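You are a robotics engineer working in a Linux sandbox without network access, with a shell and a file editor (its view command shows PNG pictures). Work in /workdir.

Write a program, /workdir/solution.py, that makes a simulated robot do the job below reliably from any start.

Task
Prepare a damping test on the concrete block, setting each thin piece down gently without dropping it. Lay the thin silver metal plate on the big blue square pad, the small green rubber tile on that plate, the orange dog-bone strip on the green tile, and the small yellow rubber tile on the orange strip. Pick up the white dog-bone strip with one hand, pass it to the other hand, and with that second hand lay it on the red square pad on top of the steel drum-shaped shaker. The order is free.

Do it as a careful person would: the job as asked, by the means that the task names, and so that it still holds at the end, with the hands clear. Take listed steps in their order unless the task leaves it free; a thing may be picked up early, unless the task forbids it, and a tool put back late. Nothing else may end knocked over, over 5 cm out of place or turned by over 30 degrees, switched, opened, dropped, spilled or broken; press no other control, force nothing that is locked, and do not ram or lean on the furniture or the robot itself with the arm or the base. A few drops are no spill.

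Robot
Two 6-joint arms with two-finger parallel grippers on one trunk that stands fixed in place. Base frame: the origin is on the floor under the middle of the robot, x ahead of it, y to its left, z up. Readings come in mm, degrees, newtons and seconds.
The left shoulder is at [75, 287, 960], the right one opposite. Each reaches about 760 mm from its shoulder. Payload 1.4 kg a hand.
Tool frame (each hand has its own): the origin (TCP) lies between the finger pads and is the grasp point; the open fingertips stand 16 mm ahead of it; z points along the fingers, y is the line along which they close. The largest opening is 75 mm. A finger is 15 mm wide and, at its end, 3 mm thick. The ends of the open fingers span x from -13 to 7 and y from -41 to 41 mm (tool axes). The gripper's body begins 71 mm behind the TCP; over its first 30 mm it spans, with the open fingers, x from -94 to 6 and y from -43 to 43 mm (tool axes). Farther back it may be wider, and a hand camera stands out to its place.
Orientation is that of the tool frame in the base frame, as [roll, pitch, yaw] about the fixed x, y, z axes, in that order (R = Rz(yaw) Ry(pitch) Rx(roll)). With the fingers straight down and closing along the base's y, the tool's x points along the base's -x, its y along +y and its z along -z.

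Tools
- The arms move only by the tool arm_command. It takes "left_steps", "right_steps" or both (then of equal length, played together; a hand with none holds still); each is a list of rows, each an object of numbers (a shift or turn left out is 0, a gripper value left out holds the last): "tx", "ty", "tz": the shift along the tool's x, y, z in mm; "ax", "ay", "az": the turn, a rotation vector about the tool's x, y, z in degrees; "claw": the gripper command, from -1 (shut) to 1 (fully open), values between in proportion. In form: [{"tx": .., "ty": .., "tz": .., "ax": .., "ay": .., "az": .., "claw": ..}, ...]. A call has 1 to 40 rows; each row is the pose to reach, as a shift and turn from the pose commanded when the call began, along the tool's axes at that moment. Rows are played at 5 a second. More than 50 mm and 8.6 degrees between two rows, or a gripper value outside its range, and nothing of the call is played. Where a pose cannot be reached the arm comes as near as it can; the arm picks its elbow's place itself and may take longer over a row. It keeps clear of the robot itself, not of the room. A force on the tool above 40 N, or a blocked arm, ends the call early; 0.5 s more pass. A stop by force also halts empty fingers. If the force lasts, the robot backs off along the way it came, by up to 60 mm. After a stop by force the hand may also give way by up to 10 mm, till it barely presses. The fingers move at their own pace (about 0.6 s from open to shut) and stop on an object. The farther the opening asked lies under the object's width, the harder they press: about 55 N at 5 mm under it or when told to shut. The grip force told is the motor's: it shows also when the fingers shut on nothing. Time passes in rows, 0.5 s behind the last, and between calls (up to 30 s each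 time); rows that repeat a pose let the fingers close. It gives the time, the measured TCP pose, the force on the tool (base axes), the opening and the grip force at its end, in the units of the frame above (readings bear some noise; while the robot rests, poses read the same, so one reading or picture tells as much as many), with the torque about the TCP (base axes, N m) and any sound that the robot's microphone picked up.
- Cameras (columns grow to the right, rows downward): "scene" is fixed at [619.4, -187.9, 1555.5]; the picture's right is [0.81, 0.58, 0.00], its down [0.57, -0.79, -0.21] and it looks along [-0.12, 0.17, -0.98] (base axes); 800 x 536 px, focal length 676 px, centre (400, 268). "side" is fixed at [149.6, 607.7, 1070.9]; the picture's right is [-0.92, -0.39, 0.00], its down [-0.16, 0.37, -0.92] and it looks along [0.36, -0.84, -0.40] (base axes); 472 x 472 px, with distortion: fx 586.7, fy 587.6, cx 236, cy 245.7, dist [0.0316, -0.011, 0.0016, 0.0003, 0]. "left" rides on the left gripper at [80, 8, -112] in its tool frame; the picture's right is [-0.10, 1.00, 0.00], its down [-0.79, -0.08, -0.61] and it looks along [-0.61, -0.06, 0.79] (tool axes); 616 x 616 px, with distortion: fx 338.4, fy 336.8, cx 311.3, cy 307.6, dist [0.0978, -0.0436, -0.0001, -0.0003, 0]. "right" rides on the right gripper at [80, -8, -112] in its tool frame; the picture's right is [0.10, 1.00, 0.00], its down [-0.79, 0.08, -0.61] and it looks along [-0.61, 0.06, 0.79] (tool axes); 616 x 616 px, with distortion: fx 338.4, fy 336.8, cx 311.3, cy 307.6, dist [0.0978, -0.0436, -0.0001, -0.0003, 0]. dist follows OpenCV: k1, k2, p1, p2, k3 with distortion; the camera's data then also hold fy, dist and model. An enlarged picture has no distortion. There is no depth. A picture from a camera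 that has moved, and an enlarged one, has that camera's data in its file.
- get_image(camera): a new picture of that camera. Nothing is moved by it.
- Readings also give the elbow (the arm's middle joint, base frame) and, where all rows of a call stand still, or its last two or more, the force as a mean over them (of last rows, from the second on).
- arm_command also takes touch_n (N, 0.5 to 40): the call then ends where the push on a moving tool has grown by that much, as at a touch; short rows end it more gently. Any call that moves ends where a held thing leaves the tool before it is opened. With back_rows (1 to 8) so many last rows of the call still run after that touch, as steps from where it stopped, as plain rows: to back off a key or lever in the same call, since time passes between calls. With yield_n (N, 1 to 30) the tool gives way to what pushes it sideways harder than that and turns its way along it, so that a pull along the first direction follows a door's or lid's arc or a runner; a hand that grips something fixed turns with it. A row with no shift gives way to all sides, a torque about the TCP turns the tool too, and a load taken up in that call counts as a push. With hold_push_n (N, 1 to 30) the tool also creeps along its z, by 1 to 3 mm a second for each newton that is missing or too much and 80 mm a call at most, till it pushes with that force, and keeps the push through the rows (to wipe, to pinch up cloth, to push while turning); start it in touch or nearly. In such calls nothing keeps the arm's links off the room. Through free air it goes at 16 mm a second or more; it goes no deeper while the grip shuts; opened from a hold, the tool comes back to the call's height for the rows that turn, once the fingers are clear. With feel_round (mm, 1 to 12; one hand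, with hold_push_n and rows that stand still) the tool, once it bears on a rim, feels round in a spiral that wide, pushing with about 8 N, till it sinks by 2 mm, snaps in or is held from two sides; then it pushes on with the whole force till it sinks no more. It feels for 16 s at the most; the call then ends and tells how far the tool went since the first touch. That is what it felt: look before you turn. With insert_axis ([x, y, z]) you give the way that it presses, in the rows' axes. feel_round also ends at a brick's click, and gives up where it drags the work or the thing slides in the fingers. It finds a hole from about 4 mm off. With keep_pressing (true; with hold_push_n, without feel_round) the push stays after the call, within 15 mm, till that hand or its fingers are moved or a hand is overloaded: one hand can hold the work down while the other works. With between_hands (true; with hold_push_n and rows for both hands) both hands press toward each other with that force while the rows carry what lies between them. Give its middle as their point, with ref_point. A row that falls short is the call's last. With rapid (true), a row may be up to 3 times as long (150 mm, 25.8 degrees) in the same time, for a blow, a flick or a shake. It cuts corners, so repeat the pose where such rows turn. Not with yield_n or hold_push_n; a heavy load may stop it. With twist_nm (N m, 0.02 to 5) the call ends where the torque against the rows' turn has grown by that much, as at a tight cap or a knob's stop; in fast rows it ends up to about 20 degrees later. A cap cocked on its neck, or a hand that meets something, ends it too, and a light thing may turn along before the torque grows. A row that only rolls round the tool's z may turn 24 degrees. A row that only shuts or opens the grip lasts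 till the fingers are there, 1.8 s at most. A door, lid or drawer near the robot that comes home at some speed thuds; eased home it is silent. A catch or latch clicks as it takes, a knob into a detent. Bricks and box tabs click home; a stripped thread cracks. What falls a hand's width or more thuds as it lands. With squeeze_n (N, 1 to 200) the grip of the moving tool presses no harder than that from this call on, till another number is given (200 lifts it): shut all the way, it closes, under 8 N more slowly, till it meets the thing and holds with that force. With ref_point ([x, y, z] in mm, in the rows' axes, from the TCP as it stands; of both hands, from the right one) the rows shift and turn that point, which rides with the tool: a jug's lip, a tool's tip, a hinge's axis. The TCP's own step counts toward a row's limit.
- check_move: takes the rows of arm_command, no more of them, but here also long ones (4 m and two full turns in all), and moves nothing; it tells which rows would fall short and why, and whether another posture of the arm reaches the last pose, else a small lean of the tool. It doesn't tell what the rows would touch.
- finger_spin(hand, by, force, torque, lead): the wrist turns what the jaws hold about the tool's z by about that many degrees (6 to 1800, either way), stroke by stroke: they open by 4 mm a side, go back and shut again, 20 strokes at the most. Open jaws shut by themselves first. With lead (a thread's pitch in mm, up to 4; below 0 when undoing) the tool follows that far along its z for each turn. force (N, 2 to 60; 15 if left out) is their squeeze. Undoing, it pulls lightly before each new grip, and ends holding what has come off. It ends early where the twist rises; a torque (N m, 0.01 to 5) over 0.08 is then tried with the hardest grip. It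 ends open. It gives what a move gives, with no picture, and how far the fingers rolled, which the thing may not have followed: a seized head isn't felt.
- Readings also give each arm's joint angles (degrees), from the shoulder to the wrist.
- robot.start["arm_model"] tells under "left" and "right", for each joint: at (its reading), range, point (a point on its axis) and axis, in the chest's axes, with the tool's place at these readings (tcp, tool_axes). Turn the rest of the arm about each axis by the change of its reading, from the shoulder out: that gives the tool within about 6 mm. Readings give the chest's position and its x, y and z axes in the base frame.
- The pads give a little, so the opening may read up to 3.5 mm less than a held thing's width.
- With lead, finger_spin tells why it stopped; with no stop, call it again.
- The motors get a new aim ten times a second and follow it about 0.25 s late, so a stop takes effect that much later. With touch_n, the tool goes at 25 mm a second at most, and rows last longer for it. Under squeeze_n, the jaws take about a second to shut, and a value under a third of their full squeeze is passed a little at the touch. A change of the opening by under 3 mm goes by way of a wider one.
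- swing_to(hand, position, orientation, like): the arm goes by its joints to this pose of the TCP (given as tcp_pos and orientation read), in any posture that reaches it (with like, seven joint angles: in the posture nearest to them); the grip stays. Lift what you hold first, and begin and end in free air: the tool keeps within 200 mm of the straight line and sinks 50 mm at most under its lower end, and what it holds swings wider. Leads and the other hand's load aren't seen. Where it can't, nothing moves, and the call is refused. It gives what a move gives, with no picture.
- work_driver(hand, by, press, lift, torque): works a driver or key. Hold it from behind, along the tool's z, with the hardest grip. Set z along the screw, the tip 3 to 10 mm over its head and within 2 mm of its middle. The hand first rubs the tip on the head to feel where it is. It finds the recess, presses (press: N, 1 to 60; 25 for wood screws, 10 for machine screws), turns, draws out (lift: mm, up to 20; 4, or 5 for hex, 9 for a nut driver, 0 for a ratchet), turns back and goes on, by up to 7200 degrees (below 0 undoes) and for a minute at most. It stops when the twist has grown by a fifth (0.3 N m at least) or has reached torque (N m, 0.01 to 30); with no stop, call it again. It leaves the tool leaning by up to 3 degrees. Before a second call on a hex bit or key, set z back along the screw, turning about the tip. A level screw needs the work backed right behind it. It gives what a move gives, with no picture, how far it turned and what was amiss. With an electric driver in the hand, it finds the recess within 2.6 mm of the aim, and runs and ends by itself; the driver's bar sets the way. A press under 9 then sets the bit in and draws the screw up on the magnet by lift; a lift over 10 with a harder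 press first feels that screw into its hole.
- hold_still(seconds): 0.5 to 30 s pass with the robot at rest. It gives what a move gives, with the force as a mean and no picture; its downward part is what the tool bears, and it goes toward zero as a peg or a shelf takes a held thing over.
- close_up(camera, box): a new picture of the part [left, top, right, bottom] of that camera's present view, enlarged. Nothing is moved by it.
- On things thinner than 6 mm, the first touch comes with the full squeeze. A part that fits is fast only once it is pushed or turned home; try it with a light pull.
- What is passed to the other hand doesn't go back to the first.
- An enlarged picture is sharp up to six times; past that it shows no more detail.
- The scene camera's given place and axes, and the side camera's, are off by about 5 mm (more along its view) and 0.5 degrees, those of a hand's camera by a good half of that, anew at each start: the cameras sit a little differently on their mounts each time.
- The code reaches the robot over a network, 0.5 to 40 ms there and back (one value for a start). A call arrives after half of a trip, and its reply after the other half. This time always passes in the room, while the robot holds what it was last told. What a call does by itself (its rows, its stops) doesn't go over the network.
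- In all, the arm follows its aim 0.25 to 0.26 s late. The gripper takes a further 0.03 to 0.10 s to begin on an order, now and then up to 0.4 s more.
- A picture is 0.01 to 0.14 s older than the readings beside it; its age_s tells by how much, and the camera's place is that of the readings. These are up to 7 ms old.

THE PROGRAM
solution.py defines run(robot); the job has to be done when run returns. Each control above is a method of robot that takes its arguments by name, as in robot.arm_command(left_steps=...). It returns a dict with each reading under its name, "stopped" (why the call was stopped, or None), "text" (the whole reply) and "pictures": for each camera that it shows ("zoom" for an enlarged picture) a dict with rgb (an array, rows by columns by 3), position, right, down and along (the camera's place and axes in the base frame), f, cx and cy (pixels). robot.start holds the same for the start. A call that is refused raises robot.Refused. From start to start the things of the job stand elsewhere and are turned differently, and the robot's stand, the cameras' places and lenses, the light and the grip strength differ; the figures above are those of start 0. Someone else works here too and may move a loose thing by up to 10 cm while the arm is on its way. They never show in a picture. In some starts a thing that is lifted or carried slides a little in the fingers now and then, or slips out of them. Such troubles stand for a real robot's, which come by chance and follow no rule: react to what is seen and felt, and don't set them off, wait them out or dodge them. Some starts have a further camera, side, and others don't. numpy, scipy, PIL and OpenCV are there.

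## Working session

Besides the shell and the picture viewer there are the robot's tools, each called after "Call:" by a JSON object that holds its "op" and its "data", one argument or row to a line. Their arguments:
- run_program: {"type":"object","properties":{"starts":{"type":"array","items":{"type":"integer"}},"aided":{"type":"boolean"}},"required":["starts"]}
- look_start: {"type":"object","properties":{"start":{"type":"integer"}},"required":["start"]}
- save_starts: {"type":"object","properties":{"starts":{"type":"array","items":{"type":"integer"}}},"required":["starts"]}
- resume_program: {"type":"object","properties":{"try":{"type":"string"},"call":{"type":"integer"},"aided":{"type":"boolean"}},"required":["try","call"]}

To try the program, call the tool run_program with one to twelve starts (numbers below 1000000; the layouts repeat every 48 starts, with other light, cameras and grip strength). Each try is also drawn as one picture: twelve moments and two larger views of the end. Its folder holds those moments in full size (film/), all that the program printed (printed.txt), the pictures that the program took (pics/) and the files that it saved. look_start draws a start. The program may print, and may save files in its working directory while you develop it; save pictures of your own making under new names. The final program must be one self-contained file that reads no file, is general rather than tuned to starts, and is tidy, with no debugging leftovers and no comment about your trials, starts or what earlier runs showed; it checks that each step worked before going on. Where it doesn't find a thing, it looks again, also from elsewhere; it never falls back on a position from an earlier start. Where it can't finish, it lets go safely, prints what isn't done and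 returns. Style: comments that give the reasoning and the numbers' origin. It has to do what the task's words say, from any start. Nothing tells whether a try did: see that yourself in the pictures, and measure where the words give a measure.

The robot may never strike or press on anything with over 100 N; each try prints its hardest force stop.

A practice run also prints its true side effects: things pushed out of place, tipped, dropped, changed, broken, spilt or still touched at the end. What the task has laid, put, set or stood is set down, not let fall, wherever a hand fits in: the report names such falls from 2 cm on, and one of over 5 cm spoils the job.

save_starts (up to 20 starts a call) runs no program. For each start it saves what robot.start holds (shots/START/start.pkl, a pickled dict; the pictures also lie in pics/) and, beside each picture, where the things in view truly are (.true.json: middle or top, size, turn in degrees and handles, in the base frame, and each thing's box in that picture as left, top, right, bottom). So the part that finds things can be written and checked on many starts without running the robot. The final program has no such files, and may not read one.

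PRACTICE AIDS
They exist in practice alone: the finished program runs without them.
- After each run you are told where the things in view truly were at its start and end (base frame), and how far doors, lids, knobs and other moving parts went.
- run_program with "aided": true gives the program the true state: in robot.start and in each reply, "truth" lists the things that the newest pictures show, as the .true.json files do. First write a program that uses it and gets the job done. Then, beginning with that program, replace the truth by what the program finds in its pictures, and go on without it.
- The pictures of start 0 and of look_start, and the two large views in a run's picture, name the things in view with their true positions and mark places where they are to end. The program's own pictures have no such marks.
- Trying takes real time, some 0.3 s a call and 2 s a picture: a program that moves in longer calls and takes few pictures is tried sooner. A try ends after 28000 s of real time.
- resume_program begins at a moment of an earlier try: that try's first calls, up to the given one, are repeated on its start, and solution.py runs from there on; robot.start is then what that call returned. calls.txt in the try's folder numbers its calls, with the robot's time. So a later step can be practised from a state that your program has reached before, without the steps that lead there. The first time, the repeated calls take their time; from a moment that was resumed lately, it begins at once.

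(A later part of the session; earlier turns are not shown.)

```bash
cd /workdir && cat src/p2_plan.py
```

```text
# ----------------------------------------------------------------------------
# The pieces. A piece's frame sits in the middle of its underside, x along it.
# ----------------------------------------------------------------------------
SIZE = {"plate": (60, 30, 2), "blue": (70, 70, 20), "red": (70, 70, 20), "green": (44, 44, 16),
        "yellow": (44, 44, 16), "orange": (120, 24, 6), "white": (120, 24, 6)}
STRIPS = ("orange", "white")
TAB_FROM, NECK_TO, NECK_WIDTH = 36.0, 26.4, 8.0  # the dog-bone's outline, from its middle
GOAL = {"plate": "blue", "green": "plate", "orange": "green", "yellow": "orange", "white": "red"}
HOVER = 55.0  # height from which a piece is looked at and approached


def piece_solids(name, M):
    half = np.array(SIZE[name]) / 2
    if name not in STRIPS:
        return [Solid(M @ pose((0, 0, half[2])), half)]
    return [Solid(M @ pose((0, 0, 3)), (60, NECK_WIDTH / 2, 3))] + \
        [Solid(M @ pose((s * 45, 0, 3)), (15, 12, 3)) for s in (-1, 1)]


def piece_spheres(name, M):
    """The piece as small spheres, for a load in the hand."""
    x, y, z = np.array(SIZE[name]) / 2
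    r = min(z, 5)
    points = [(a, b, z) for a in np.linspace(r - x, x - r, int(x / 8) + 2) for b in (r - y, y - r)]
    return np.c_[apply(M, points), np.full(len(points), r)]


class World:
    """What is known to stand where, in the base frame."""

    def __init__(self, bench, pieces):
        self.bench, self.pieces = bench, dict(pieces)
        self.block, self.board = BLOCK.moved(bench), BOARD.moved(bench)
        self.rig = [s.moved(bench) for s in SHAKER + NEIGHBOURS]

    def changed(self, **pieces):
        return World(self.bench, {n: M for n, M in {**self.pieces, **pieces}.items() if M is not None})

    def top(self, name):
        return self.pieces[name] @ pose((0, 0, SIZE[name][2]))

    def upon(self, name):
        """The pieces that lie on this one."""
        solid = piece_solids(name, self.pieces[name])[0]
        return [n for n, M in self.pieces.items() if abs(M[2, 3] - solid.top) < 1 and solid.distance(M[:3, 3]) < 12]

    def ground(self, point):
        """Where a thing let go at a point would land, leaving other pieces aside."""
        tops = [s.top for s in [self.board] + self.rig[:len(SHAKER)] if s.top < point[2] + 5
                and s.distance(np.r_[point[:2], s.top - 1]) < 0]
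        return np.r_[point[:2], max(tops, default=BLOCK_TOP)]

    def gaps(self, arm, q, opening, load=None, skip=(), other=None):
        """Least distances for joints q (n, 6): of the arm from the rig, the trunk and the other arm
        (spheres); of fingers and load from low things; of the rest of the hand from low things
        and the block; of fingers and load from the block."""
        C, r = arm.spheres(q, opening, load)
        C = C.astype(np.float32)
        fine = np.arange(len(r)) < N_FINGER
        if load is not None:
            fine[-len(load):] = True

        def nearest(solids):
            d = np.full(C.shape[:2], 99.0)
            for s in solids:
                # Nothing of an arm lies more than 130 mm from one of these few spheres.
                rows = s.distance(C[:, N_FINGER + 14::9]).min(1) < 230
                if rows.any():
                    d[rows] = np.minimum(d[rows], s.distance(C[rows]) - r)
            return d

        rig = nearest(self.rig).min(1)
        rig = np.minimum(rig, nearest(TRUNK)[:, :N_HAND + len(LINKS[1])].min(1))
        if other is not None:
            rig = np.minimum(rig, sphere_gap((C, r), other))
        low = nearest([self.board] + [s for n, M in self.pieces.items() if n not in skip for s in piece_solids(n, M)])
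        block = nearest([self.block])
        return rig, low[:, fine].min(1), np.minimum(low, block)[:, ~fine].min(1), block[:, fine].min(1)


def sphere_gap(a, b):
    (A, ra), (B, rb) = a, b
    A, B = A.astype(np.float32), B.astype(np.float32)
    d2 = (A * A).sum(-1)[..., :, None] + (B * B).sum(-1)[..., None, :] - 2 * A @ np.swapaxes(B, -1, -2)
    return (np.sqrt(np.maximum(d2, 0)) - (ra[:, None] + rb).astype(np.float32)).min((-1, -2))


# ----------------------------------------------------------------------------
# Grasps. A margin of 1 is ample: 15 mm from the rig, 5 mm between a finger and
# a low thing, 10 mm under the camera and 12 degrees to every joint limit. The
# camera puts the fingertips within about 2 mm and the hand within 1 degree.
# ----------------------------------------------------------------------------
def margin(world, arm, tool, opening, load=None, skip=(), rises=(0, 20, HOVER)):
    """Margin of tool poses (n, 4, 4) and of the way straight up from them."""
    worst = np.ones(len(tool))
    for dz in rises:
        q = arm.inverse(raised(tool, dz))
        worst = np.minimum(worst, arm.room(q) / 12)
        live = worst > 0
        if live.any():
            rig, fine, body, _ = world.gaps(arm, q[live], opening, load, skip)
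            worst[live] = np.minimum.reduce([worst[live], rig / 15, fine / 5, body / 10])
    return worst


def grip_pose(heading, along, height, tilt, lean=0.0, skew=0.0):
    """Tool pose in a piece's frame. The fingers close across the heading, their tips `along` it from
    the middle and `height` over the underside; the hand tilts forward, leans sideways, and is skewed."""
    along, height, tilt = np.broadcast_arrays(along, height, tilt)
    height = height + 5 * np.abs(np.sin(np.radians(tilt)))  # the tip is 10 mm long
    return turn(2, heading) @ pose(np.stack([along, 0 * along, height], -1)) @ turn(2, skew) @ turn(0, lean) \
        @ turn(1, 180 - tilt) @ pose((-2, 0, -16))


class Grasp:
    """One way to hold a piece. A leaning or skewed hand turns the piece square as it shuts."""

    def __init__(self, name, heading, along, tilt, lean=0.0, skew=0.0, slack=13):
        self.name, self.heading, self.along, self.tilt, self.lean, self.skew = name, heading, along, tilt, lean, skew
        self.width = SIZE[name][1 if heading % 180 == 0 else 0]
        if name in STRIPS and abs(along) < NECK_TO:
            self.width = NECK_WIDTH
        self.opening = min(self.width + slack, 75)
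        # Thin pieces are taken with the tips on the block, tiles with the tips well above their underside.
        self.height = 4.0 if SIZE[name][2] > 10 else 0.0
        self.cost = abs(lean) * (self.width + 6) / 980 + abs(skew) / 100 + (13 - slack) / 25 + 0.25 * (self.width > 50)
        if name == "plate":
            self.cost += abs(tilt) / 150  # upright tips bear on the 2 mm edge with their whole length
        else:
            # A hand that leans well back leaves room for the other hand on the white strip.
            self.cost += abs(tilt - (30 if name == "white" else 15)) / 400
        if name in STRIPS:
            self.cost += 0.04 * (abs(along) > 50)
        else:
            self.cost += abs(along) / 100

    def key(self):
        return self.along, self.tilt, self.heading % 180 if self.name == "plate" else 0

    def lift(self):
        """How far the middle between the tips rises when the lower tip of a leaning hand is on the block."""
        return (self.opening / 2 + 3) * abs(np.sin(np.radians(self.lean)))

    def tool(self):
        return grip_pose(self.heading, self.along, self.height + self.lift(), self.tilt, self.lean, self.skew)

    def hold(self, reached=None):
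        """The piece in tool axes once it is held; by the plan, or by the tool pose that was reached."""
        square = grip_pose(self.heading, self.along, self.height, self.tilt)
        miss = np.zeros(3) if reached is None else apply(inv(square) @ reached, TIP) - TIP
        return inv(square @ pose(miss * (1, 0, 1)))


def grasp_choices(name):
    tilts = np.arange(-20, 61, 5.0)
    square = [(0, 13), (0, 8)]  # skew, and slack in the opening; less slack fits into narrow gaps
    if name not in STRIPS:
        return [Grasp(name, h, a, t, 0, *k) for h in (0, 90, 180, 270) for a in (0, -7, 7) for t in tilts
                for k in square + [(-10, 13), (10, 13)]]
    # A lean of 16 degrees on the neck, or 6 on a tab, leaves the upper finger 3 of the 6 mm to bear on.
    return [Grasp(name, h, a, t, lean, *k) for h in (0, 180) for a in (-53, -47, -16, -8, 0, 8, 16, 47, 53)
            for t in tilts for lean in ((0, -8, 8, -16, 16) if abs(a) < NECK_TO else (0, -6, 6))
            for k in square + [(skew, 13) for skew in (-10, 10, -20, 20)]]


def ranked_picks(world, name, arm, shunned=()):
    """The best pick for each way of holding the piece, as (score, grasp), best first."""
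    grasps = [g for g in grasp_choices(name) if (arm.side, g.heading) + g.key() not in shunned]
    H, A, Z, T, L, K, cost, opening = np.array([(g.heading, g.along, g.height + g.lift(), g.tilt, g.lean, g.skew,
                                                 g.cost, g.opening) for g in grasps]).T
    tools = world.pieces[name] @ grip_pose(H, A, Z, T, L, K)
    score = np.minimum(arm.room(arm.inverse(tools)) / 12, 1) - cost
    best = {}
    order = [i for i in np.argsort(-score) if score[i] > -0.3]
    for start in range(0, len(order), 300):
        chunk = np.array([i for i in order[start:start + 300] if score[i] > best.get(grasps[i].key(), (-9,))[0]], int)
        if best and score[order[start]] < max(s for s, _ in best.values()) - 0.35:
            break
        for w in np.unique(opening[chunk]):
            ids = chunk[opening[chunk] == w]
            for i, m in zip(ids, margin(world, arm, tools[ids], w, skip=(name,))):
                if m > 0.15 and m - cost[i] > best.get(grasps[i].key(), (-9,))[0]:
                    best[grasps[i].key()] = (m - cost[i], grasps[i])
    return sorted(best.values(), key=lambda e: -e[0])


def ranked_lays(world, name, arm, hold, width, spot):
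    """Ways to lay a held piece on a spot, as (score, pose of the piece), best first."""
    yaws = np.arange(0, 360, 10.0)
    # A strip may lie a little short of the red pad's middle where the arm reaches no farther.
    shorts = (0, 8, 16, 22) if name == "white" and spot[2, 3] > TABLE_TOP else (0,)
    lays = []
    for short in shorts:
        places = pose(spot[:3, 3]) @ turn(2, yaws) @ pose((short * np.sign(inv(hold)[0, 3]), 0, 0))
        tools = places @ inv(hold)
        under = [n for n, M in world.pieces.items() if norm(M[:2, 3] - spot[:2, 3]) < 25 and M[2, 3] < spot[2, 3]]
        m = margin(world, arm, tools, width + 10, piece_spheres(name, hold), skip=[name] + under)
        m -= short / 80 + np.abs(arm.inverse(tools)[:, 5]) / 1500
        if name == "white" and "red" in under:  # a finger close beside the pad would push it as it opens
            tips = apply(tools, finger_spheres(width + 10)[::len(FINGER_POINTS), :3])
            m -= 0.15 * ramp(piece_solids("red", world.pieces["red"])[0].distance(tips).min(1), 8, 3)
        if name == "yellow":  # a camera that looks along the strip tells best whether the tile is over its neck
            m *= 1 - 0.25 * np.abs(tools[:, :3, 1] @ spot[:3, 0])
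        lays += [(s, M) for s, M in zip(m, places) if s > 0]
        if lays and max(s for s, _ in lays) > 0.8:
            break
    return sorted(lays, key=lambda e: -e[0])


def plan_move(world, arms, name, shunned=()):
    """Best (score, arm, grasp) to take a piece to its goal with one hand, or None."""
    best = None
    picks = [(s, arm, g) for arm in arms for s, g in ranked_picks(world, name, arm, shunned)]
    for score, arm, g in sorted(picks, key=lambda e: -e[0]):
        if best and score <= best[0]:
            break
        lays = ranked_lays(world, name, arm, g.hold(), g.width, world.top(GOAL[name]))
        if lays:
            score -= 1 - lays[0][0]
            if not best or score > best[0]:
                best = (score, arm, g)
    return best


def free_lay(world, arm, name, hold, width):
    """Pose in which a held piece can be put down on a free part of the block, or None."""
    x, y = (a.ravel() for a in np.meshgrid(np.arange(-210, 150, 20.0), np.arange(-260, 261, 20.0)))
    points = apply(world.bench, np.c_[x, y, np.full(len(x), BLOCK_TOP)])
    things = world.rig + [world.board] + [s for n, M in world.pieces.items() for s in piece_solids(n, M)]
    free = np.min([s.distance(points) for s in things], 0)
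    free = np.minimum(free, 15 - Solid(world.block.place, world.block.half + (0, 0, 99)).distance(points))
    far = norm(points[:, :2] - YAW_AXIS[arm.side][:2], axis=1)
    best = 0, None
    for i in np.argsort(far - 4 * np.minimum(free, 75))[:25]:
        for score, M in ranked_lays(world, name, arm, hold, width, pose(points[i])):
            spheres = piece_spheres(name, M)[:, :3]
            if score > best[0] and min(s.distance(spheres).min() for s in things) > 15:
                best = score, M
        if best[0] > 0.7:
            break
    return best[1]


# ----------------------------------------------------------------------------
# The handover
# ----------------------------------------------------------------------------
BACK_OFF = 45.0  # a hand comes to the strip, and leaves it, along its fingers from this far


def second_grasps(world, arm):
    """Ways of holding the white strip by a tab with which this hand can lay it on the red pad."""
    found = []
    for along in (-48, -54):
        for tilt in np.arange(20, 96, 5.0):
            g = Grasp("white", 0, along, tilt)
            lays = ranked_lays(world, "white", arm, g.hold(), g.width, world.top("red"))
            if lays:
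                # Beyond a tilt of 40 degrees the hand's camera sees the strip nearly edge-on.
                found.append((lays[0][0] - g.cost - np.clip(tilt - 35, 0, 15) / 75, along, tilt))
    return found


def plan_handover(world, giver, taker, hold, width, seconds):
    """Best (score, pose of the strip, the taker's grasp) for a strip that the giver holds, or None."""
    rest = np.array([0, 30, 90, 0, 0, 0.0])
    hand = N_FINGER + len(PALM)

    def hand_spheres(tool, opening):
        C, r = giver.spheres(rest, opening)
        return apply(tool @ inv(giver.forward(rest)), C[:hand]), r[:hand]

    pairs = []
    for score, along, tilt in seconds:
        for heading in (0, 180):
            g = Grasp("white", heading, along, tilt)
            gap = min(sphere_gap(hand_spheres(inv(hold), width + 16), hand_spheres(g.tool() @ pose((0, 0, -d)), 44))
                      for d in (0, BACK_OFF / 2))
            pairs.append((score - max(0, 1 - gap / 18), g))
    # The strip is passed over the block and low, so that it comes to no harm should it slip.
    X, Y, Z, W = [a.ravel() for a in np.meshgrid(np.arange(250, 600, 30.0), np.arange(-270, 271, 30.0),
                                                 (625.0, 665.0, 720.0, 800.0), np.arange(0, 360, 15.0))]
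    places = pose(np.c_[X, Y, Z]) @ turn(2, W)
    inside = -Solid(world.block.place, world.block.half + (0, 0, 2000)).distance(places[:, :3, 3])
    cost = (Z - 625) / 700 + 0.3 * np.clip(1 - inside / 50, 0, 1.5) + np.clip(-inside, 0, 400) / 2000
    room = np.minimum(giver.room(giver.inverse(places @ inv(hold))) / 15, 1)
    best = None
    for pair_score, g in sorted(pairs, key=lambda e: -e[0])[:6]:
        if best and pair_score <= best[0] or pair_score < -0.3:
            break
        bound = np.minimum(room, taker.room(taker.inverse(places @ g.tool())) / 15)
        order = [i for i in np.argsort(cost - bound)[:900] if bound[i] > 0.3]
        for start in range(0, len(order), 100):
            ids = np.array(order[start:start + 100])
            if best and pair_score + bound[ids[0]] - 1 - cost[ids[0]] <= best[0]:
                break
            m, bodies = bound[ids], []
            for arm, tool, w in ((giver, inv(hold), width + 16), (taker, g.tool(), 44)):
                for d in (BACK_OFF, 0):
                    q = arm.inverse(places[ids] @ tool @ pose((0, 0, -d)))
                    m = np.minimum.reduce([m, arm.room(q) / 15] + [x / 22 for x in world.gaps(arm, q, w, skip=("white",))])
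                bodies.append(arm.spheres(q, w))
            for a, b in (bodies, bodies[::-1]):
                m = np.minimum(m, sphere_gap((a[0][:, hand:], a[1][hand:]), b) / 25)
            i = np.argmax(m - cost[ids])
            if m[i] > 0.3 and (not best or pair_score + m[i] - 1 - cost[ids[i]] > best[0]):
                best = (pair_score + m[i] - 1 - cost[ids[i]], places[ids[i]], g)
    return best


def plan_white(world, arms, shunned=()):
    """Best (score, giver, grasp) for the white strip, or None."""
    best = None
    for giver, taker in (arms, arms[::-1]):
        picks = [(s - 0.3 * (g.along > -TAB_FROM), g) for s, g in ranked_picks(world, "white", giver, shunned)]
        seconds = second_grasps(world, taker) if picks else []
        for score, g in sorted(picks, key=lambda e: -e[0])[:8] if seconds else []:
            if best and score + max(seconds)[0] - 1 <= best[0] + 0.05:
                break
            handover = plan_handover(world, giver, taker, g.hold(), g.width, seconds)
            if handover and (not best or score + handover[0] - 1 > best[0]):
                best = (score + handover[0] - 1, giver, g)
    return best


# ----------------------------------------------------------------------------
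# Paths: straight legs in (x, y, z, heading, lean, tilt), so a load stays level
# ----------------------------------------------------------------------------
def to_coordinates(arm, tool):
    heading, lean, pitch = Rotation.from_matrix(tool[:3, :3]).as_euler("ZXY", degrees=True)
    azimuth = arm.inverse(tool)[0]
    return np.r_[tool[:3, 3], azimuth + wrap(heading - azimuth), lean, wrap(180 - pitch)]


def from_coordinates(c):
    return pose(c[..., :3]) @ turn(2, c[..., 3]) @ turn(0, c[..., 4]) @ turn(1, 180 - c[..., 5])


def path_length(c):
    step = np.diff(c, axis=-2)
    return np.maximum(norm(step[..., :3], axis=-1), 4 * norm(step[..., 3:], axis=-1))


def plan_path(world, arm, start, goal, opening, load=None, other=None):
    """Corners of a path between two tool poses, or None. It keeps 30 mm from everything where it can,
    and otherwise hardly less than its two ends do."""
    a, b = to_coordinates(arm, start), to_coordinates(arm, goal)

    def gaps_along(corners, spacing):
        """A degree to a joint's limit counts as 4 mm."""
        t = np.linspace(0, 1, 5 + int(np.median(path_length(corners).max(1)) / spacing))[:, None]
        c = np.concatenate([corners[:, i, None] * (1 - t) + corners[:, i + 1, None] * t for i in range(3)], 1)
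        q = arm.inverse(from_coordinates(c.reshape(-1, 6)))
        gap = np.stack(world.gaps(arm, q, opening, load, (), other) + (arm.room(q) * 4,))
        return gap.reshape(5, len(corners), -1), c

    straight, home = np.linspace(a, b, 4), to_coordinates(arm, resting_pose(world, arm))
    ends = gaps_along(straight[None], 999)[0][:, :, [0, -1], None]
    rng = np.random.default_rng(0)
    # The corners are varied at random, ever less; from the straight way, and then from one that goes round by home.
    for best in (straight, np.array([a, (a + 2 * home) / 3, (b + 2 * home) / 3, b])):
        for scatter in (0, 1, 1, 1, .6, .6, .3, .3, .15, 1.5, 1, .5, .3, .15):
            corners = np.repeat(best[None], 1 if scatter == 0 else 30, 0)
            shared = rng.normal(size=(len(corners) - 1, 1, 6))
            corners[1:, 1:3] += scatter * (shared + 0.7 * rng.normal(size=(len(corners) - 1, 2, 6))) * (50, 50, 45, 12, 2, 7)
            gap, c = gaps_along(corners, 35)
            way = np.c_[np.zeros(len(c)), np.cumsum(path_length(c), 1)]
            wanted = np.minimum(30, np.minimum(ends[:, :, 0] + 0.15 * way, ends[:, :, 1] + 0.15 * (way[:, -1:] - way)) - 2)
            short = np.maximum(wanted - gap, 0).max(0)
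            # A load is kept over the block, where it comes to no harm should it slip.
            astray = (load is not None) * world.block.distance(c[..., :3] * (1, 1, 0) + (0, 0, 100)).clip(0).mean(1)
            i = np.argmin(way[:, -1] + 25 * short.max(1) + 60 * short.mean(1) + 6 * astray)
            best = corners[i]
            if short[i].max() < (4 if scatter != .15 else 12):
                break
        if (gaps_along(best[None], 10)[0].min((1, 2)) > np.minimum(10, ends.min((1, 2, 3)) - 4)).all():
            return best
    return None


def way_up(world, arm, tool, opening, load):
    """Corners of a path that lifts a piece by 30 mm: straight up, or first a little aside, away from what
    stands close by or overhangs it."""
    shifts = np.vstack([np.zeros(3)] + [d * turn(2, np.arange(0, 360, 45))[:, :3, 0] for d in (10, 20)])
    paths = np.tile(to_coordinates(arm, tool), (len(shifts), 6, 1))
    paths[:, 1:, :3] += shifts[:, None]
    paths[:, :, 2] += (0, 5, 11, 17, 23, 30)
    q = arm.inverse(from_coordinates(paths[:, 1:].reshape(-1, 6)))
    gap = np.min(world.gaps(arm, q, opening, load)[:3] + (arm.room(q) * 4,), 0).reshape(len(shifts), -1).min(1)
    return paths[np.argmax(np.minimum(gap, 5) - norm(shifts, axis=1) / 6), [0, 1, -1]]


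# ----------------------------------------------------------------------------
# Places to look from, and to wait at
# ----------------------------------------------------------------------------
EYE = np.array([80.0, 0.0, -112.0])  # the hand camera, in tool axes; it looks 37.6 degrees towards -x


def off_centre(tool, point):
    """Degrees between a point and the middle of the free part of the hand's picture, above the fingertips."""
    ray = apply(inv(tool), [point])[:, 0] - EYE
    return np.degrees(np.arccos(ray @ turn(1, -19)[:3, 2] / norm(ray, axis=-1)))


def clearance(world, arm, tools, opening, load=None, skip=()):
    """Least gap at each tool pose; 4 mm stand for a degree to a joint's limit."""
    q = arm.inverse(tools)
    gap = arm.room(q) * 4
    live = gap > 0
    if live.any():
        gap[live] = np.minimum.reduce((gap[live],) + world.gaps(arm, q[live], opening, load, skip))
    return gap


def standoff(world, arm, tool, point, opening, load=None, wanted=35.0):
    """A pose above `tool` that shows a point and is safe while the arm's error is not yet measured there."""
    back, aside, up, tilt = (a.ravel() for a in np.meshgrid((0, 30, 60, 100), (-60, -30, 0, 30, 60), (40, 55, 80, 120), (0, 15)))
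    c = to_coordinates(arm, tool)
    shift = np.c_[-back, aside, up] @ turn(2, c[3])[:3, :3].T
    tools = from_coordinates(c + np.c_[shift, 0 * up, 0 * up, -tilt])
    cost = np.maximum(wanted - clearance(world, arm, tools, opening, load), 0) \
        + norm(shift, axis=1) / 12 + tilt / 4 + np.maximum(off_centre(tools, point) - 10, 0)
    cost += 12 * (norm(tools[:, :3, 3] - arm.tool()[:3, 3], axis=1) < 25)  # a second look is taken from elsewhere
    return tools[np.argmin(cost)]


def vantage(world, arms, point):
    """(arm, tool pose) from which a hand camera has a clear view of the block round a point, or None."""
    heading, down, far = (a.ravel() for a in np.meshgrid(np.arange(0, 360, 15.0), (45, 57, 70), (260, 330, 400)))
    sight = (turn(2, heading) @ turn(1, down))[:, :3, 0]
    tools = pose(point - far[:, None] * sight) @ turn(2, heading) @ turn(1, 109 + down) @ pose(-EYE)
    line = point + (0, 0, 10) - np.linspace(0.1, 1, 12)[:, None, None] * far[:, None] * sight
    free = np.min([s.distance(line).min(0) for s in world.rig + TRUNK], 0)
    options = []
    for arm in arms:
        gap = clearance(world, arm, tools, 75)
        score = np.where((gap > 25) & (free > 3), np.minimum(gap, 45) + np.minimum(free, 40) / 2 + down / 5 - far / 25, -99)
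        options.append((score.max(), arm, tools[score.argmax()]))
    score, arm, tool = max(options, key=lambda e: e[0])
    return (arm, tool) if score > -99 else None


def resting_pose(world, arm):
    """High, near its own shoulder and turned away from the other arm."""
    outward = np.arange(-20, 51, 10.0)
    q = np.array([(a * (1 if arm.side == "left" else -1), 5, 95, 70, 0, 0) for a in outward])
    tools = arm.forward(q)
    return tools[np.argmax(np.minimum(world.gaps(arm, q, 75)[0], 70) - np.abs(outward - 20) / 2)]
```

```bash
cd /workdir && cat src/p3_vision.py
```

```text
# ----------------------------------------------------------------------------
# Pictures
# ----------------------------------------------------------------------------
# Hue (degrees, concrete at the origin of the chroma plane) and its spread over lamps and cameras.
HUES = {"red": (24, 13), "orange": (48, 11), "board": (55, 10), "yellow": (76, 9), "green": (172, 35), "blue": (252, 25)}
ROUNDING = {"red": 2.0, "blue": 2.0, "green": 1.6, "yellow": 1.6, "board": 2.0}  # radius of the edges
LABEL = (25.0, 10.4)  # on the plate
BOARD_SIZE = (270, 345, 22)
# A finger's outline as its hand's camera sees it (tool axes, y from the gripping face): up the outer
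# side, over the tip and down the inner side. The tips touch some 3 mm beyond it along the line of sight.
FINGER_SILHOUETTE = np.array([(8.3, 11.7, -24.5), (7.2, 7.8, -12.9), (7.8, 2.6, 13.5), (7.2, 0.1, 13.5),
                              (-3.8, 0.1, 13.5), (-24, 0.1, -10.5)])


def chroma(rgb):
    r, g, b = np.moveaxis(rgb + 8, -1, 0)
    mean = (r + g + b) / 3
    return (r - g) / mean, ((r + g) / 2 - b) / mean, mean


def likeness(name, rgb):
    """How well colours suit a thing, from 0 to 1."""
    a, b, mean = chroma(rgb)
    saturation = np.hypot(a, b)
    if name not in HUES:
        return ramp(saturation, 0.35, 0.22)
    hue, spread = HUES[name]
    if 30 < hue < 120:
        hue = hue + np.interp(mean, (80, 200, 240), (0, 9, 25))  # in strong light the red channel runs out first
    off = np.abs(wrap(np.degrees(np.arctan2(b, a)) - hue))
    like = ramp(off, 1.7 * spread, spread) * ramp(saturation, 0.13, 0.27)
    return like + (np.maximum(like, 0.45) - like) * ramp(mean, 30, 18)  # deep shade could be any colour


def colour_gains(picture):
    """Gains that take out a camera's colour cast; most of a wide picture is grey floor and concrete."""
    rgb = np.asarray(picture["rgb"], np.float32)[::4, ::4].reshape(-1, 3)
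    a, b, mean = chroma(rgb)
    lit = (mean > np.percentile(mean, 45)) & (mean < max(225, np.percentile(mean, 70)))
    cast = rgb[lit & (np.hypot(a - np.median(a[lit]), b - np.median(b[lit])) < 0.15)].mean(0)
    cast *= (1.015, 1, 0.975)  # concrete is a little warmer than that mixture
    return cast.mean() / cast


class View:
    """A picture with its lens. The camera frame has x to the right, y down and z along the view."""

    def __init__(self, picture, gains):
        self.rgb = np.asarray(picture["rgb"], np.float32) * gains
        self.size = np.array(self.rgb.shape[1::-1])
        axes = np.array([picture[k] for k in ("right", "down", "along")], float).T
        self.camera = pose(picture["position"], Rotation.from_matrix(axes).as_matrix())
        self.f = np.array([picture["f"], picture.get("fy") or picture["f"]])
        self.centre = np.array([picture["cx"], picture["cy"]]) - 0.5
        self.dist = np.zeros(5) if picture.get("dist") is None else np.array(picture["dist"], float)

    def pixels(self, points):
        q = (points - self.camera[:3, 3]) @ self.camera[:3, :3]
        depth = np.maximum(q[..., 2], 1e-3)
        x, y = q[..., 0] / depth, q[..., 1] / depth
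        r = np.minimum(x * x + y * y, 2.0)
        k1, k2, p1, p2, k3 = self.dist
        g = 1 + r * (k1 + r * (k2 + r * k3))
        return np.stack([x * g + 2 * p1 * x * y + p2 * (r + 2 * x * x),
                         y * g + p1 * (r + 2 * y * y) + 2 * p2 * x * y], -1) * self.f + self.centre

    def colours(self, points):
        """Colours at a two-dimensional array of points."""
        uv = np.clip(self.pixels(points), -5, 2000).astype(np.float32)
        return cv2.remap(self.rgb, uv[..., 0], uv[..., 1], cv2.INTER_LINEAR, borderMode=cv2.BORDER_REPLICATE)

    def shows(self, points, hulls=()):
        """Which points (n, 3) lie in the picture with none of the convex hulls in front of them."""
        uv = self.pixels(points)
        seen = ((uv > 3) & (uv < self.size - 4)).all(-1)
        eye = self.camera[:3, 3]
        rays = np.ascontiguousarray((points - eye).T, np.float32)
        for planes in hulls:
            start = (planes[:, :3] @ eye + planes[:, 3]).astype(np.float32)
            front = start > 0
            if front.any():
                # A ray is stopped if it has passed all planes that face the eye before it leaves by another.
                rate = (planes[:, :3].astype(np.float32) / -(start[:, None] + np.float32(1e-6))) @ rays
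                entry = rate[front].min(0)
                seen &= (entry < 1) | (entry < rate[~front].max(0, initial=0))
        return seen

    def overlooks(self, points):
        """Whether points are seen from at least 20 degrees above, so that a shape can be told from its top."""
        sight = self.camera[:3, 3] - points
        return sight[..., 2] > 0.34 * norm(sight, axis=-1)

    def pixel_size(self, points):
        return ((points - self.camera[:3, 3]) @ self.camera[:3, 2]) / self.f[0]


def hull(points):
    return np.unique(ConvexHull(points).equations.round(5), axis=0)


def solid_hull(solid, grow=0.0):
    half = solid.half + grow
    if len(half) == 2:
        normals = np.vstack([turn(2, np.arange(0, 360, 22.5))[:, :3, 0], [(0, 0, 1), (0, 0, -1)]])
        reach = np.r_[np.full(16, half[0]), half[1], half[1]]
    else:
        normals, reach = np.vstack([np.eye(3), -np.eye(3)]), np.r_[half, half]
    normals = normals @ solid.place[:3, :3].T
    return np.c_[normals, -reach - normals @ solid.place[:3, 3]]


def hand_hulls(tool, opening):
    """Fingers and palm, 1.5 mm oversize."""
    x, z = FINGER_OUTLINE.T
    thick = 3 + (16 - z) * 24 / 73
    hulls = [hull(apply(tool, np.vstack([np.c_[x, s * (opening / 2 + y), z] for y in (0 * thick, thick)])))
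             for s in (-1, 1)]
    return [h - (0, 0, 0, 1.5) for h in hulls] + [solid_hull(box((-100, 12), (-58, 58), (-125, -66)).moved(tool))]


def arm_hulls(F, opening):
    """A whole arm, given by its frames, as seen by another camera; 6 mm oversize."""
    rays = np.array([(x, y, z) for x in (-1, 0, 1) for y in (-1, 0, 1) for z in (-1, 0, 1) if x or y or z], float)
    rays /= norm(rays, axis=1)[:, None]
    parts = list(zip(F, LINKS)) + [(F[4], PALM[-13:-9]), (F[4], PALM[-9:-1])]
    return [h - (0, 0, 0, 4) for h in hand_hulls(F[4], opening)] + \
        [hull(apply(M, (s[:, None, :3] + (s[:, None, 3:] + 6) * rays).reshape(-1, 3))) for M, s in parts]


def outline(name):
    """Corners of a thing seen from above, anticlockwise, and its height."""
    x, y, z = BOARD_SIZE if name == "board" else SIZE[name]
    x, y = x / 2, y / 2
    half = [(x, -y), (x, y)]
    if name in STRIPS:
        half += [(TAB_FROM, y), (NECK_TO, NECK_WIDTH / 2), (-NECK_TO, NECK_WIDTH / 2), (-TAB_FROM, y)]
    return np.vstack([half, -np.array(half)]), z


def piece_hulls(name, M, grow=0.0):
    if name not in STRIPS:
        x, y, z = np.array(BOARD_SIZE if name == "board" else SIZE[name]) / 2
        return [solid_hull(Solid(M @ pose((0, 0, z)), (x, y, z)), grow)]
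    corners, height = outline(name)
    parts = corners[corners[:, 0] > 0], corners[corners[:, 0] < 0], corners[np.abs(corners[:, 0]) < TAB_FROM] * (1.2, 1)
    return [hull(apply(M, [(x, y, z) for x, y in part for z in (0, height)])) - (0, 0, 0, grow) for part in parts]


def visible_edges(name, eye, spacing):
    """Points on the edges that stand out from this eye, in the thing's frame: the points, the way
    along each edge and the way out of the thing square to the line of sight."""
    corners, height = outline(name)
    radius = ROUNDING.get(name, 0.0)
    corners = corners - radius * np.sign(corners)
    low, high, up = radius, height - radius, np.array([0, 0, 1.0])
    ends = np.roll(corners, -1, 0)
    sides = np.c_[(ends - corners) @ ((0, -1), (1, 0)) / norm(ends - corners, axis=1)[:, None], np.zeros(len(ends))]
    facing = (sides[:, :2] * (eye[:2] - corners)).sum(1) > 0
    top, bottom = eye[2] > high, eye[2] < low
    # The grey flanks of the white strip stand out from the concrete only close up and from the side.
    flanks = name != "white" or spacing < 3 and eye[2] < 0.6 * norm(eye[:2])
    lines = []
    for i, (a, b) in enumerate(zip(corners, ends)):
        # White and silver have no colour to tell their flanks by, so their top edges count all round.
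        if top != facing[i] or top and name in ("white", "plate"):
            lines.append(((*a, high), (*b, high), sides[i] - up if top and facing[i] else sides[i] + up))
        if bottom != facing[i] and flanks:
            lines.append(((*a, low), (*b, low), sides[i] - up))
        if facing[i] != facing[i - 1] and np.cross(sides[i - 1], sides[i])[2] > 0 and flanks:
            lines.append(((*a, low), (*a, high), sides[i] + sides[i - 1]))
    if name == "plate" and top:
        label = np.c_[np.sign(corners) * LABEL / 2, np.full(4, high)]
        lines += [(label[i], label[(i + 1) % 4], sides[i]) for i in range(4)]
    points, along, out = sample_lines(lines, eye, spacing)
    return points + radius * out, along, out


def sample_lines(lines, eye, spacing):
    """Points that are evenly spaced as seen from the eye."""
    points, along, out = [np.zeros((0, 3))], [np.zeros((0, 3))], [np.zeros((0, 3))]
    for a, b, outward in lines:
        a, b = np.array(a, float), np.array(b, float)
        W = np.cross(a - eye, b - a)
        n = int(norm(W) / norm((a + b) / 2 - eye) / spacing + 0.5)
        if n:
            points.append(a + (b - a) * ((np.arange(n) + 0.7) / (n + 0.4))[:, None])
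            along.append(np.tile((b - a) / norm(b - a), (n, 1)))
            out.append(np.tile(W / norm(W) * np.sign(W @ outward), (n, 1)))
    return np.vstack(points), np.vstack(along), np.vstack(out)


def find_edges(view, name, points, along, out, lit, reach):
    """For each point, how far out (mm) the thing's edge lies in the picture, and how clear it is (0 to 1).
    `lit` marks the edges of a top face that is in sight."""
    pixel = view.pixel_size(points)[:, None]
    step = np.maximum(0.6 * pixel, reach / 22)
    n = int(np.ceil((reach / step).max()))
    t = np.arange(-n - 6, n + 7) * step
    line = points[:, None] + t[..., None] * out[:, None]
    rgb = sum(view.colours(line + k * np.maximum(pixel, 0.4)[..., None] * along[:, None]) for k in (-1, 0, 1)) / 3
    rgb = cv2.GaussianBlur(rgb, (5, 1), 0.9)
    brightness = rgb.mean(-1)
    slope = norm(rgb[:, 2:] - rgb[:, :-2], axis=-1) / (brightness[:, 1:-1] + 60)
    slope, t = slope[:, 4:-4], t[:, 5:-5]

    def either_side(values):
        return values[:, :-10] / 2 + values[:, 2:-8] / 2, values[:, 10:] / 2 + values[:, 8:-2] / 2

    inside, outside = either_side(likeness(name, rgb))
    inner, outer = either_side(np.log(brightness + 15))
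    if name in HUES:
        fitting = np.clip(inside - outside, 0, 1)
        if name == "orange":  # wood has nearly its hue, but is less red
            fitting = np.maximum(fitting, 0.6 * inside * ramp(np.subtract(*either_side(chroma(rgb)[0])), 0.03, 0.1))
    elif name == "white":
        fitting = inside * np.where(lit[:, None], ramp(inner - outer, 0.02, 0.15), 0.7)
    elif name == "finger":
        fitting = ramp(outer - inner, 0.1, 0.5) * ramp(inner, 4.9, 4.6)
    else:
        fitting = inside
    clear = fitting * slope ** 2 / (slope ** 2 + 0.05 ** 2)
    merit = clear * slope ** 0.3 * np.exp(-0.5 * (t / reach) ** 2) * (np.abs(t) <= reach + step)
    merit[:, 1:-1] *= (slope[:, 1:-1] >= slope[:, :-2]) & (slope[:, 1:-1] >= slope[:, 2:])
    rows, i = np.arange(len(points)), 1 + merit[:, 1:-1].argmax(1)
    before, peak, after = (slope[rows, i + k] for k in (-1, 0, 1))
    between = np.clip((after - before) / (2 * (2 * peak - before - after) + 1e-9), -0.5, 0.5)
    return t[rows, i] + between * step[:, 0], clear[rows, i] * (merit[rows, i] > 0)


def spread(*sigmas):
    """Covariance of a pose that may be off by so much along and about its own axes (mm, degrees)."""
    return np.diag((np.array(sigmas, float) + 1e-3) ** 2)


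EXACT = spread(0, 0, 0, 0, 0, 0)


def motion_rows(M, points, out):
    """How far points move along `out` for each unit of a small shift and turn of the frame M."""
    R = M[:3, :3]
    return np.c_[out @ R, np.radians(np.cross(points - M[:3, 3], out) @ R)]


def seen_from(covariance, M):
    """The covariance of a frame, told for another frame that is fixed at M in it."""
    A = np.vstack([motion_rows(np.eye(4), M[:3, 3], M[:3, :3].T), np.c_[np.zeros((3, 3)), M[:3, :3].T]])
    return A @ covariance @ A.T


class Item:
    """A thing in a fit, with its pose and the covariance of that. The fit leaves the share of its edges
    that are in sight, the share of those that were found, and the covariance as seen from the camera."""

    def __init__(self, name, M, covariance):
        self.name, self.pose, self.covariance = name, M, covariance
        self.count, self.seen, self.support, self.quality = 0, 0.0, 0.0, 0.0

    def confirmed(self):
        return self.seen > 0.15 and self.support > 0.45

    def hulls(self):
        return piece_hulls(self.name, self.pose, -0.8)

    def model(self, eye, spacing):
        return visible_edges(self.name, eye, max(spacing, 12.0 if self.name == "board" else 2.0))

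    def edges(self, view, hulls):
        eye = apply(inv(self.pose), view.camera[:3, 3])
        P, T, W = self.model(eye, 3 * float(view.pixel_size(self.pose[:3, 3])))
        lit = (P[:, 2] > P[:, 2].max(initial=0) - 0.01) & (eye[2] - P[:, 2] > 0.07 * norm(eye))
        P, T, W = apply(self.pose, P), T @ self.pose[:3, :3].T, W @ self.pose[:3, :3].T
        seen = view.shows(P, hulls)
        if self.name in STRIPS:
            seen &= view.shows(P + 0.3 * W, piece_hulls(self.name, self.pose, -0.3))
        if self.name in SIZE and len(P):
            seen &= view.colours(np.stack([P - W, P + W])).mean(-1).max(0) > 20  # nothing can be told in deep shade
        self.count, self.seen = seen.sum(), seen.sum() / max(len(P), 1)
        return P[seen], T[seen], W[seen], lit[seen]


class Fingers(Item):
    """The open fingers as their own camera sees them; they tell how that camera sits on its mount."""

    def __init__(self, tool, opening):
        super().__init__("finger", tool, spread(5, 5, 5, 0.2, 0.2, 0.2))
        self.opening = opening

    def hulls(self):
        return []

    def model(self, eye, spacing):
        parts = []
        for s in (-1, 1):
            corners = (FINGER_SILHOUETTE + (0, self.opening / 2, 0)) * (1, s, 1)
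            outward = ((0, s, 0), (0, s, 0), (1, 0, 1), (0, -s, 0), (0, -s, 0))
            parts += [sample_lines([line], eye, min(1.5, norm(line[1] - line[0]) / 4))
                      for line in zip(corners, corners[1:], outward)]
        return [np.vstack(arrays) for arrays in zip(*parts)]


def fit(view, items, covariance, fixed=(), riding=(), reaches=(6, 4, 2.5, 1.5, 1), expected=None):
    """Moves the camera and the items until their edges lie on those in the picture, seeking them within
    ever smaller reaches (mm). `covariance` is that of the camera about its expected pose; the new one is
    returned. `fixed` are hulls that hide things, and `riding` are such hulls in camera axes."""
    expected = view.camera if expected is None else expected
    first = [item.pose for item in items]
    x = np.r_[untwist(inv(expected) @ view.camera), np.zeros(6 * len(items))]
    information = prior = block_diag(inv(covariance), *[inv(item.covariance) for item in items])
    for reach in reaches:
        hulls = list(fixed) + [h @ inv(view.camera) for h in riding]
        own = [item.hulls() for item in items]
        J, offsets, clear, noise, owner = [], [], [], [], []
        for k, item in enumerate(items):
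            P, T, W, lit = item.edges(view, hulls + [h for j, hs in enumerate(own) if j != k for h in hs])
            item.support = 0.0
            if len(P) >= 5:
                pixel = view.pixel_size(P)
                t, c = find_edges(view, item.name, P, T, W, lit, max(reach, 1.5 * np.median(pixel)))
                rows = np.zeros((len(P), len(x)))
                rows[:, 6 * k + 6:6 * k + 12] = motion_rows(item.pose, P, W)
                rows[:, :6] = -motion_rows(view.camera, P, W)
                J.append(rows), offsets.append(t), clear.append(c), owner.append(np.full(len(P), k))
                noise.append(np.hypot(0.5 * pixel, 0.6 if item.name == "board" else 0.25))
        if not J:
            break
        J, offsets, clear, noise, owner = np.vstack(J), *map(np.concatenate, (offsets, clear, noise, owner))
        dx = np.zeros(len(x))
        for scale in (1, 0.6, 0.35, 0.25, 0.25):
            width = np.maximum(scale * reach, 1.3 * noise)
            # Neighbouring points share their errors, so only every fourth counts as a measurement.
            weight = clear / (1 + ((offsets - J @ dx) / width) ** 2) ** 2 / np.maximum(noise, 0.15 * reach) ** 2 / 4
            information = prior + J.T @ (J * weight[:, None])
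            dx = np.linalg.solve(information, J.T @ (weight * offsets) - prior @ x)
        x += dx
        view.camera = expected @ twist(x[:6])
        found = ramp(clear, 0.1, 0.5) * (np.abs(offsets - J @ dx) < 2.2 * noise)
        for k, item in enumerate(items):
            item.pose = first[k] @ twist(x[6 * k + 6:6 * k + 12])
            item.support = float(found[owner == k].mean()) if (owner == k).any() else 0.0
    for k, item in enumerate(items):
        item.covariance = inv(information[6 * k + 6:6 * k + 12, 6 * k + 6:6 * k + 12])
    return inv(information)[:6, :6]


def align(view, covariance, known, found):
    """Moves the camera so that the points found (by name) come to lie before the known ones, each within
    about 3 mm. One that is more than 3.5 sigma off is left out: that piece may have been moved."""
    names, eye, rows, offsets = list(found), view.camera[:3, 3], [], []
    for name in names:
        across = np.linalg.svd((found[name] - eye)[None])[2][1:]
        rows.append(-motion_rows(view.camera, known[name], across))
        offsets.append(across @ (found[name] - known[name]))
    best = 12 * len(names), np.zeros(6)
    for count in range(1, len(names) + 1):
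        for some in itertools.combinations(range(len(names)), count):
            J, r = np.vstack([rows[i] for i in some]), np.concatenate([offsets[i] for i in some])
            weighed = np.linalg.solve(J @ covariance @ J.T + 3 ** 2 * np.eye(len(r)), r)
            cost = r @ weighed + 12 * (len(names) - count)
            if cost < best[0]:
                best = cost, covariance @ J.T @ weighed
    view.camera = view.camera @ twist(best[1])


# ----------------------------------------------------------------------------
# Searching a level plane for a piece
# ----------------------------------------------------------------------------
CELL = 1.5  # mm per cell of the top views that are searched


def stencil(corners, size):
    """Filled outline (mm about the middle) on a square of cells."""
    mask = np.zeros((size, size), np.uint8)
    cv2.fillPoly(mask, [np.round((corners / CELL + size // 2) * 16).astype(np.int32)], 255, cv2.LINE_AA, 4)
    return mask.astype(np.float32) / 255


def unit_sum(kernel):
    return kernel / (np.abs(kernel).sum() + 1e-9)


def orientation_field(image, floor):
    """Edge directions as doubled angles in two channels, so that the sign of an edge does not count."""
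    x, y = cv2.Sobel(image, cv2.CV_32F, 1, 0), cv2.Sobel(image, cv2.CV_32F, 0, 1)
    return np.stack([x * x - y * y, 2 * x * y]) / (x * x + y * y + floor ** 2)


def search(view, name, middle, reach, yaws, hulls, allowed=None, count=3):
    """Likely (score, pose), best first, of a piece lying at the height of `middle` and within `reach` of it."""
    corners, height = outline(name)
    size = 2 * int((norm(corners[0]) + 22) / CELL) + 1
    ticks = np.arange(-int(reach / CELL) - size // 2, int(reach / CELL) + size // 2 + 1) * CELL
    grid = np.stack([*np.meshgrid(ticks, ticks), np.full((len(ticks),) * 2, height)], -1) + middle
    seen = view.shows(grid[::3, ::3].reshape(-1, 3) + (0, 0, 1), hulls).reshape(grid[::3, ::3].shape[:2])
    seen = cv2.resize(seen.astype(np.float32), grid.shape[:2], interpolation=cv2.INTER_LINEAR)
    if not seen.any():
        return []
    rgb = view.colours(grid)
    like = likeness(name, rgb) * ramp(rgb.max(-1), 15, 30)
    bright = cv2.GaussianBlur(np.log(rgb.mean(-1) + 15), (0, 0), 0.7)
    if name == "white":
        # White is at least a quarter brighter than the concrete, and narrower than 32 mm.
        like *= ramp(cv2.morphologyEx(bright, cv2.MORPH_TOPHAT, np.ones((21, 21), np.uint8)), 0.06, 0.2)
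    layers = [(like - 0.35) * seen]
    if name == "plate":
        # The plate mirrors anything, so it is known by its edges, its label and the dark text on that.
        text = ramp(cv2.morphologyEx(bright, cv2.MORPH_BLACKHAT, np.ones((5, 5), np.uint8)), 0.04, 0.22)
        layers = [text * like * seen] + [cv2.GaussianBlur(f * seen, (0, 0), 0.9) for f in orientation_field(bright, 0.1)]
    # The flanks that face the camera show as if the underside lay shifted towards it.
    sight = view.camera[:3, 3] - middle
    shift = np.clip(sight[:2] * height / max(sight[2], 30), -18, 18) * (name in HUES)
    padded = [fft.next_fast_len(len(ticks), True)] * 2
    spectra = [fft.rfft2(layer.astype(np.float32), padded) for layer in layers]
    best, best_yaw = np.full(seen.shape, -9, np.float32), np.zeros(seen.shape, np.float32)
    for yaw in yaws:
        R = turn(2, yaw)[:2, :2].T
        inside = np.max([stencil(corners @ R + k * shift, size) for k in (0, 0.5, 1)], 0)
        ring = cv2.dilate(inside, np.ones((7, 7), np.uint8)) - inside
        kernels = [unit_sum(inside) - unit_sum(ring)]
        if name == "plate":
            label = stencil(np.sign(corners) * LABEL / 2 @ R, size)
            rims = [orientation_field(shape, 2.0) for shape in (inside, label)]
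            rims = [rim / np.hypot(*rim).sum() for rim in rims]
            kernels = [0.7 * (unit_sum(label) - unit_sum(inside - label)), *(0.8 * rims[0] + 0.2 * rims[1])]
        product = sum(a * fft.rfft2(k.astype(np.float32), padded).conj() for a, k in zip(spectra, kernels))
        score = np.roll(fft.irfft2(product, padded), size // 2, (0, 1))[:len(ticks), :len(ticks)]
        best_yaw[score > best], best = yaw, np.maximum(score, best)
    best[np.abs(grid[..., :2] - middle[:2]).max(-1) > reach] = -9
    if allowed is not None:
        best[best > 0.2] *= allowed(grid[best > 0.2] - (0, 0, height))
    found = []
    for _ in range(count):
        i, j = np.unravel_index(best.argmax(), best.shape)
        if best[i, j] < max([0.2] + [0.6 * s for s, _ in found]):
            break
        found.append((float(best[i, j]), flat(*grid[i, j, :2], middle[2], best_yaw[i, j])))
        best[max(i - 12, 0):i + 13, max(j - 12, 0):j + 13] = -9
    return found


def search_hand(view, name, tool, hold, hulls):
    """The five likeliest poses of a held piece that has swung about the fingertips and slid between them."""
    shifts = np.arange(-12, 13, 1.5)
    steps = np.outer(shifts, tool[:3, :3] @ (0.87, 0, 0.5))  # across the camera's line of sight
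    tries = []
    for swing in range(-30, 31, 2):
        item = Item(name, tool @ pose(TIP) @ turn(1, swing) @ pose(-TIP) @ hold, None)
        P, *rest = item.edges(view, hulls)
        eye = apply(inv(item.pose), view.camera[:3, 3]) - (0, 0, SIZE[name][2] / 2)
        if len(P) >= 5 and abs(eye[2]) > 14:  # seen edge-on, any piece's end face would fit
            _, clear = find_edges(view, name, np.vstack(P + steps[:, None]), *[np.concatenate([a] * len(steps)) for a in rest], 0.7)
            scores = (ramp(clear, 0.1, 0.5) - 0.35).reshape(len(steps), -1).sum(1) - (np.abs(shifts) + abs(swing)) / 5
            tries += [(score, pose(step) @ item.pose) for score, step in zip(scores, steps)]
    return [M for _, M in sorted(tries, key=lambda e: -e[0])[:5]]


def symmetry(name):
    return 90 if SIZE[name][0] == SIZE[name][1] else 180


def recognise(view, name, middle, reach, hulls, yaws=None, allowed=None, solids=(), least=0.6):
    """The best find of a search, as an Item, or None. The `least` share of its edges must bear it out,
    and it must lie in none of the solids."""
    yaws = np.arange(0, symmetry(name), 7.5) if yaws is None else yaws
    finds = []
    for score, M in search(view, name, np.asarray(middle, float), reach, yaws, hulls, allowed):
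        item, trial = Item(name, M, spread(6, 6, 0, 0, 0, 8)), copy.copy(view)
        # The camera may rise and lean a little about the piece, as its pose is not yet known for sure.
        rise = max(5, norm(M[:3, 3] - view.camera[:3, 3]) / 50)
        leeway = seen_from(spread(0, 0, rise, 2, 2, 0), inv(M) @ view.camera)
        fit(trial, [item], leeway, hulls, reaches=(5, 3, 1.5, 1))
        item.quality = score * item.support
        room = all(s.distance(piece_spheres(name, item.pose)[:, :3]).min() > -3 for s in solids)
        if room and item.seen > 0.3 and item.support > least and item.quality > (0.38 if name == "plate" else 0.25):
            finds.append(item)
    return max(finds, key=lambda item: item.quality, default=None)


def find_bench(view, hulls):
    """Poses of the bench and the red pad from a view from above, or None. The pad marks the shaker's axis;
    the wooden board and the black side plates give the heading. The robot faces the bench's front."""
    red = recognise(view, "red", (600, 0, TABLE_TOP), 600, hulls, np.arange(0, 90, 10), least=0.45)
    if red is None:
        return None
    x, y = (a.ravel() for a in np.meshgrid(np.arange(-165, 166, 6.0), np.arange(-201, 202, 6.0)))
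    around = np.c_[x, y, np.full(len(x), BOARD_TOP + 0.5)][(np.abs(x) > 110) | (np.abs(y) > 133)]
    plates = np.array([(x, y, 876) for x in range(-104, 105, 4) for y in (-124.5, 124.5)], float)
    rig, scores = [solid_hull(s) for s in SHAKER + NEIGHBOURS], {}
    for yaw in np.arange(-80, 80, 2.0):
        bench, local = flat(*red.pose[:2, 3], 0, yaw), copy.copy(view)
        local.camera = inv(bench) @ view.camera
        P = around[local.shows(around, rig + [h @ bench for h in hulls])]
        if len(P) > 20:
            expected = ~local.shows(P + 0.05 * (P - local.camera[:3, 3]), [solid_hull(BOARD)])
            wood = likeness("board", local.colours(P[None])[0])
            dark = ramp(local.colours(plates[None])[0].mean(-1), 110, 70) * local.shows(plates)
            scores[yaw] = np.minimum(wood, expected).sum() / (np.maximum(wood, expected).sum() + 1) + 0.5 * dark.mean()
    yaw = max(scores, key=scores.get, default=None)
    return (flat(*red.pose[:2, 3], 0, yaw), red.pose) if scores and scores[yaw] > 0.5 else None
```

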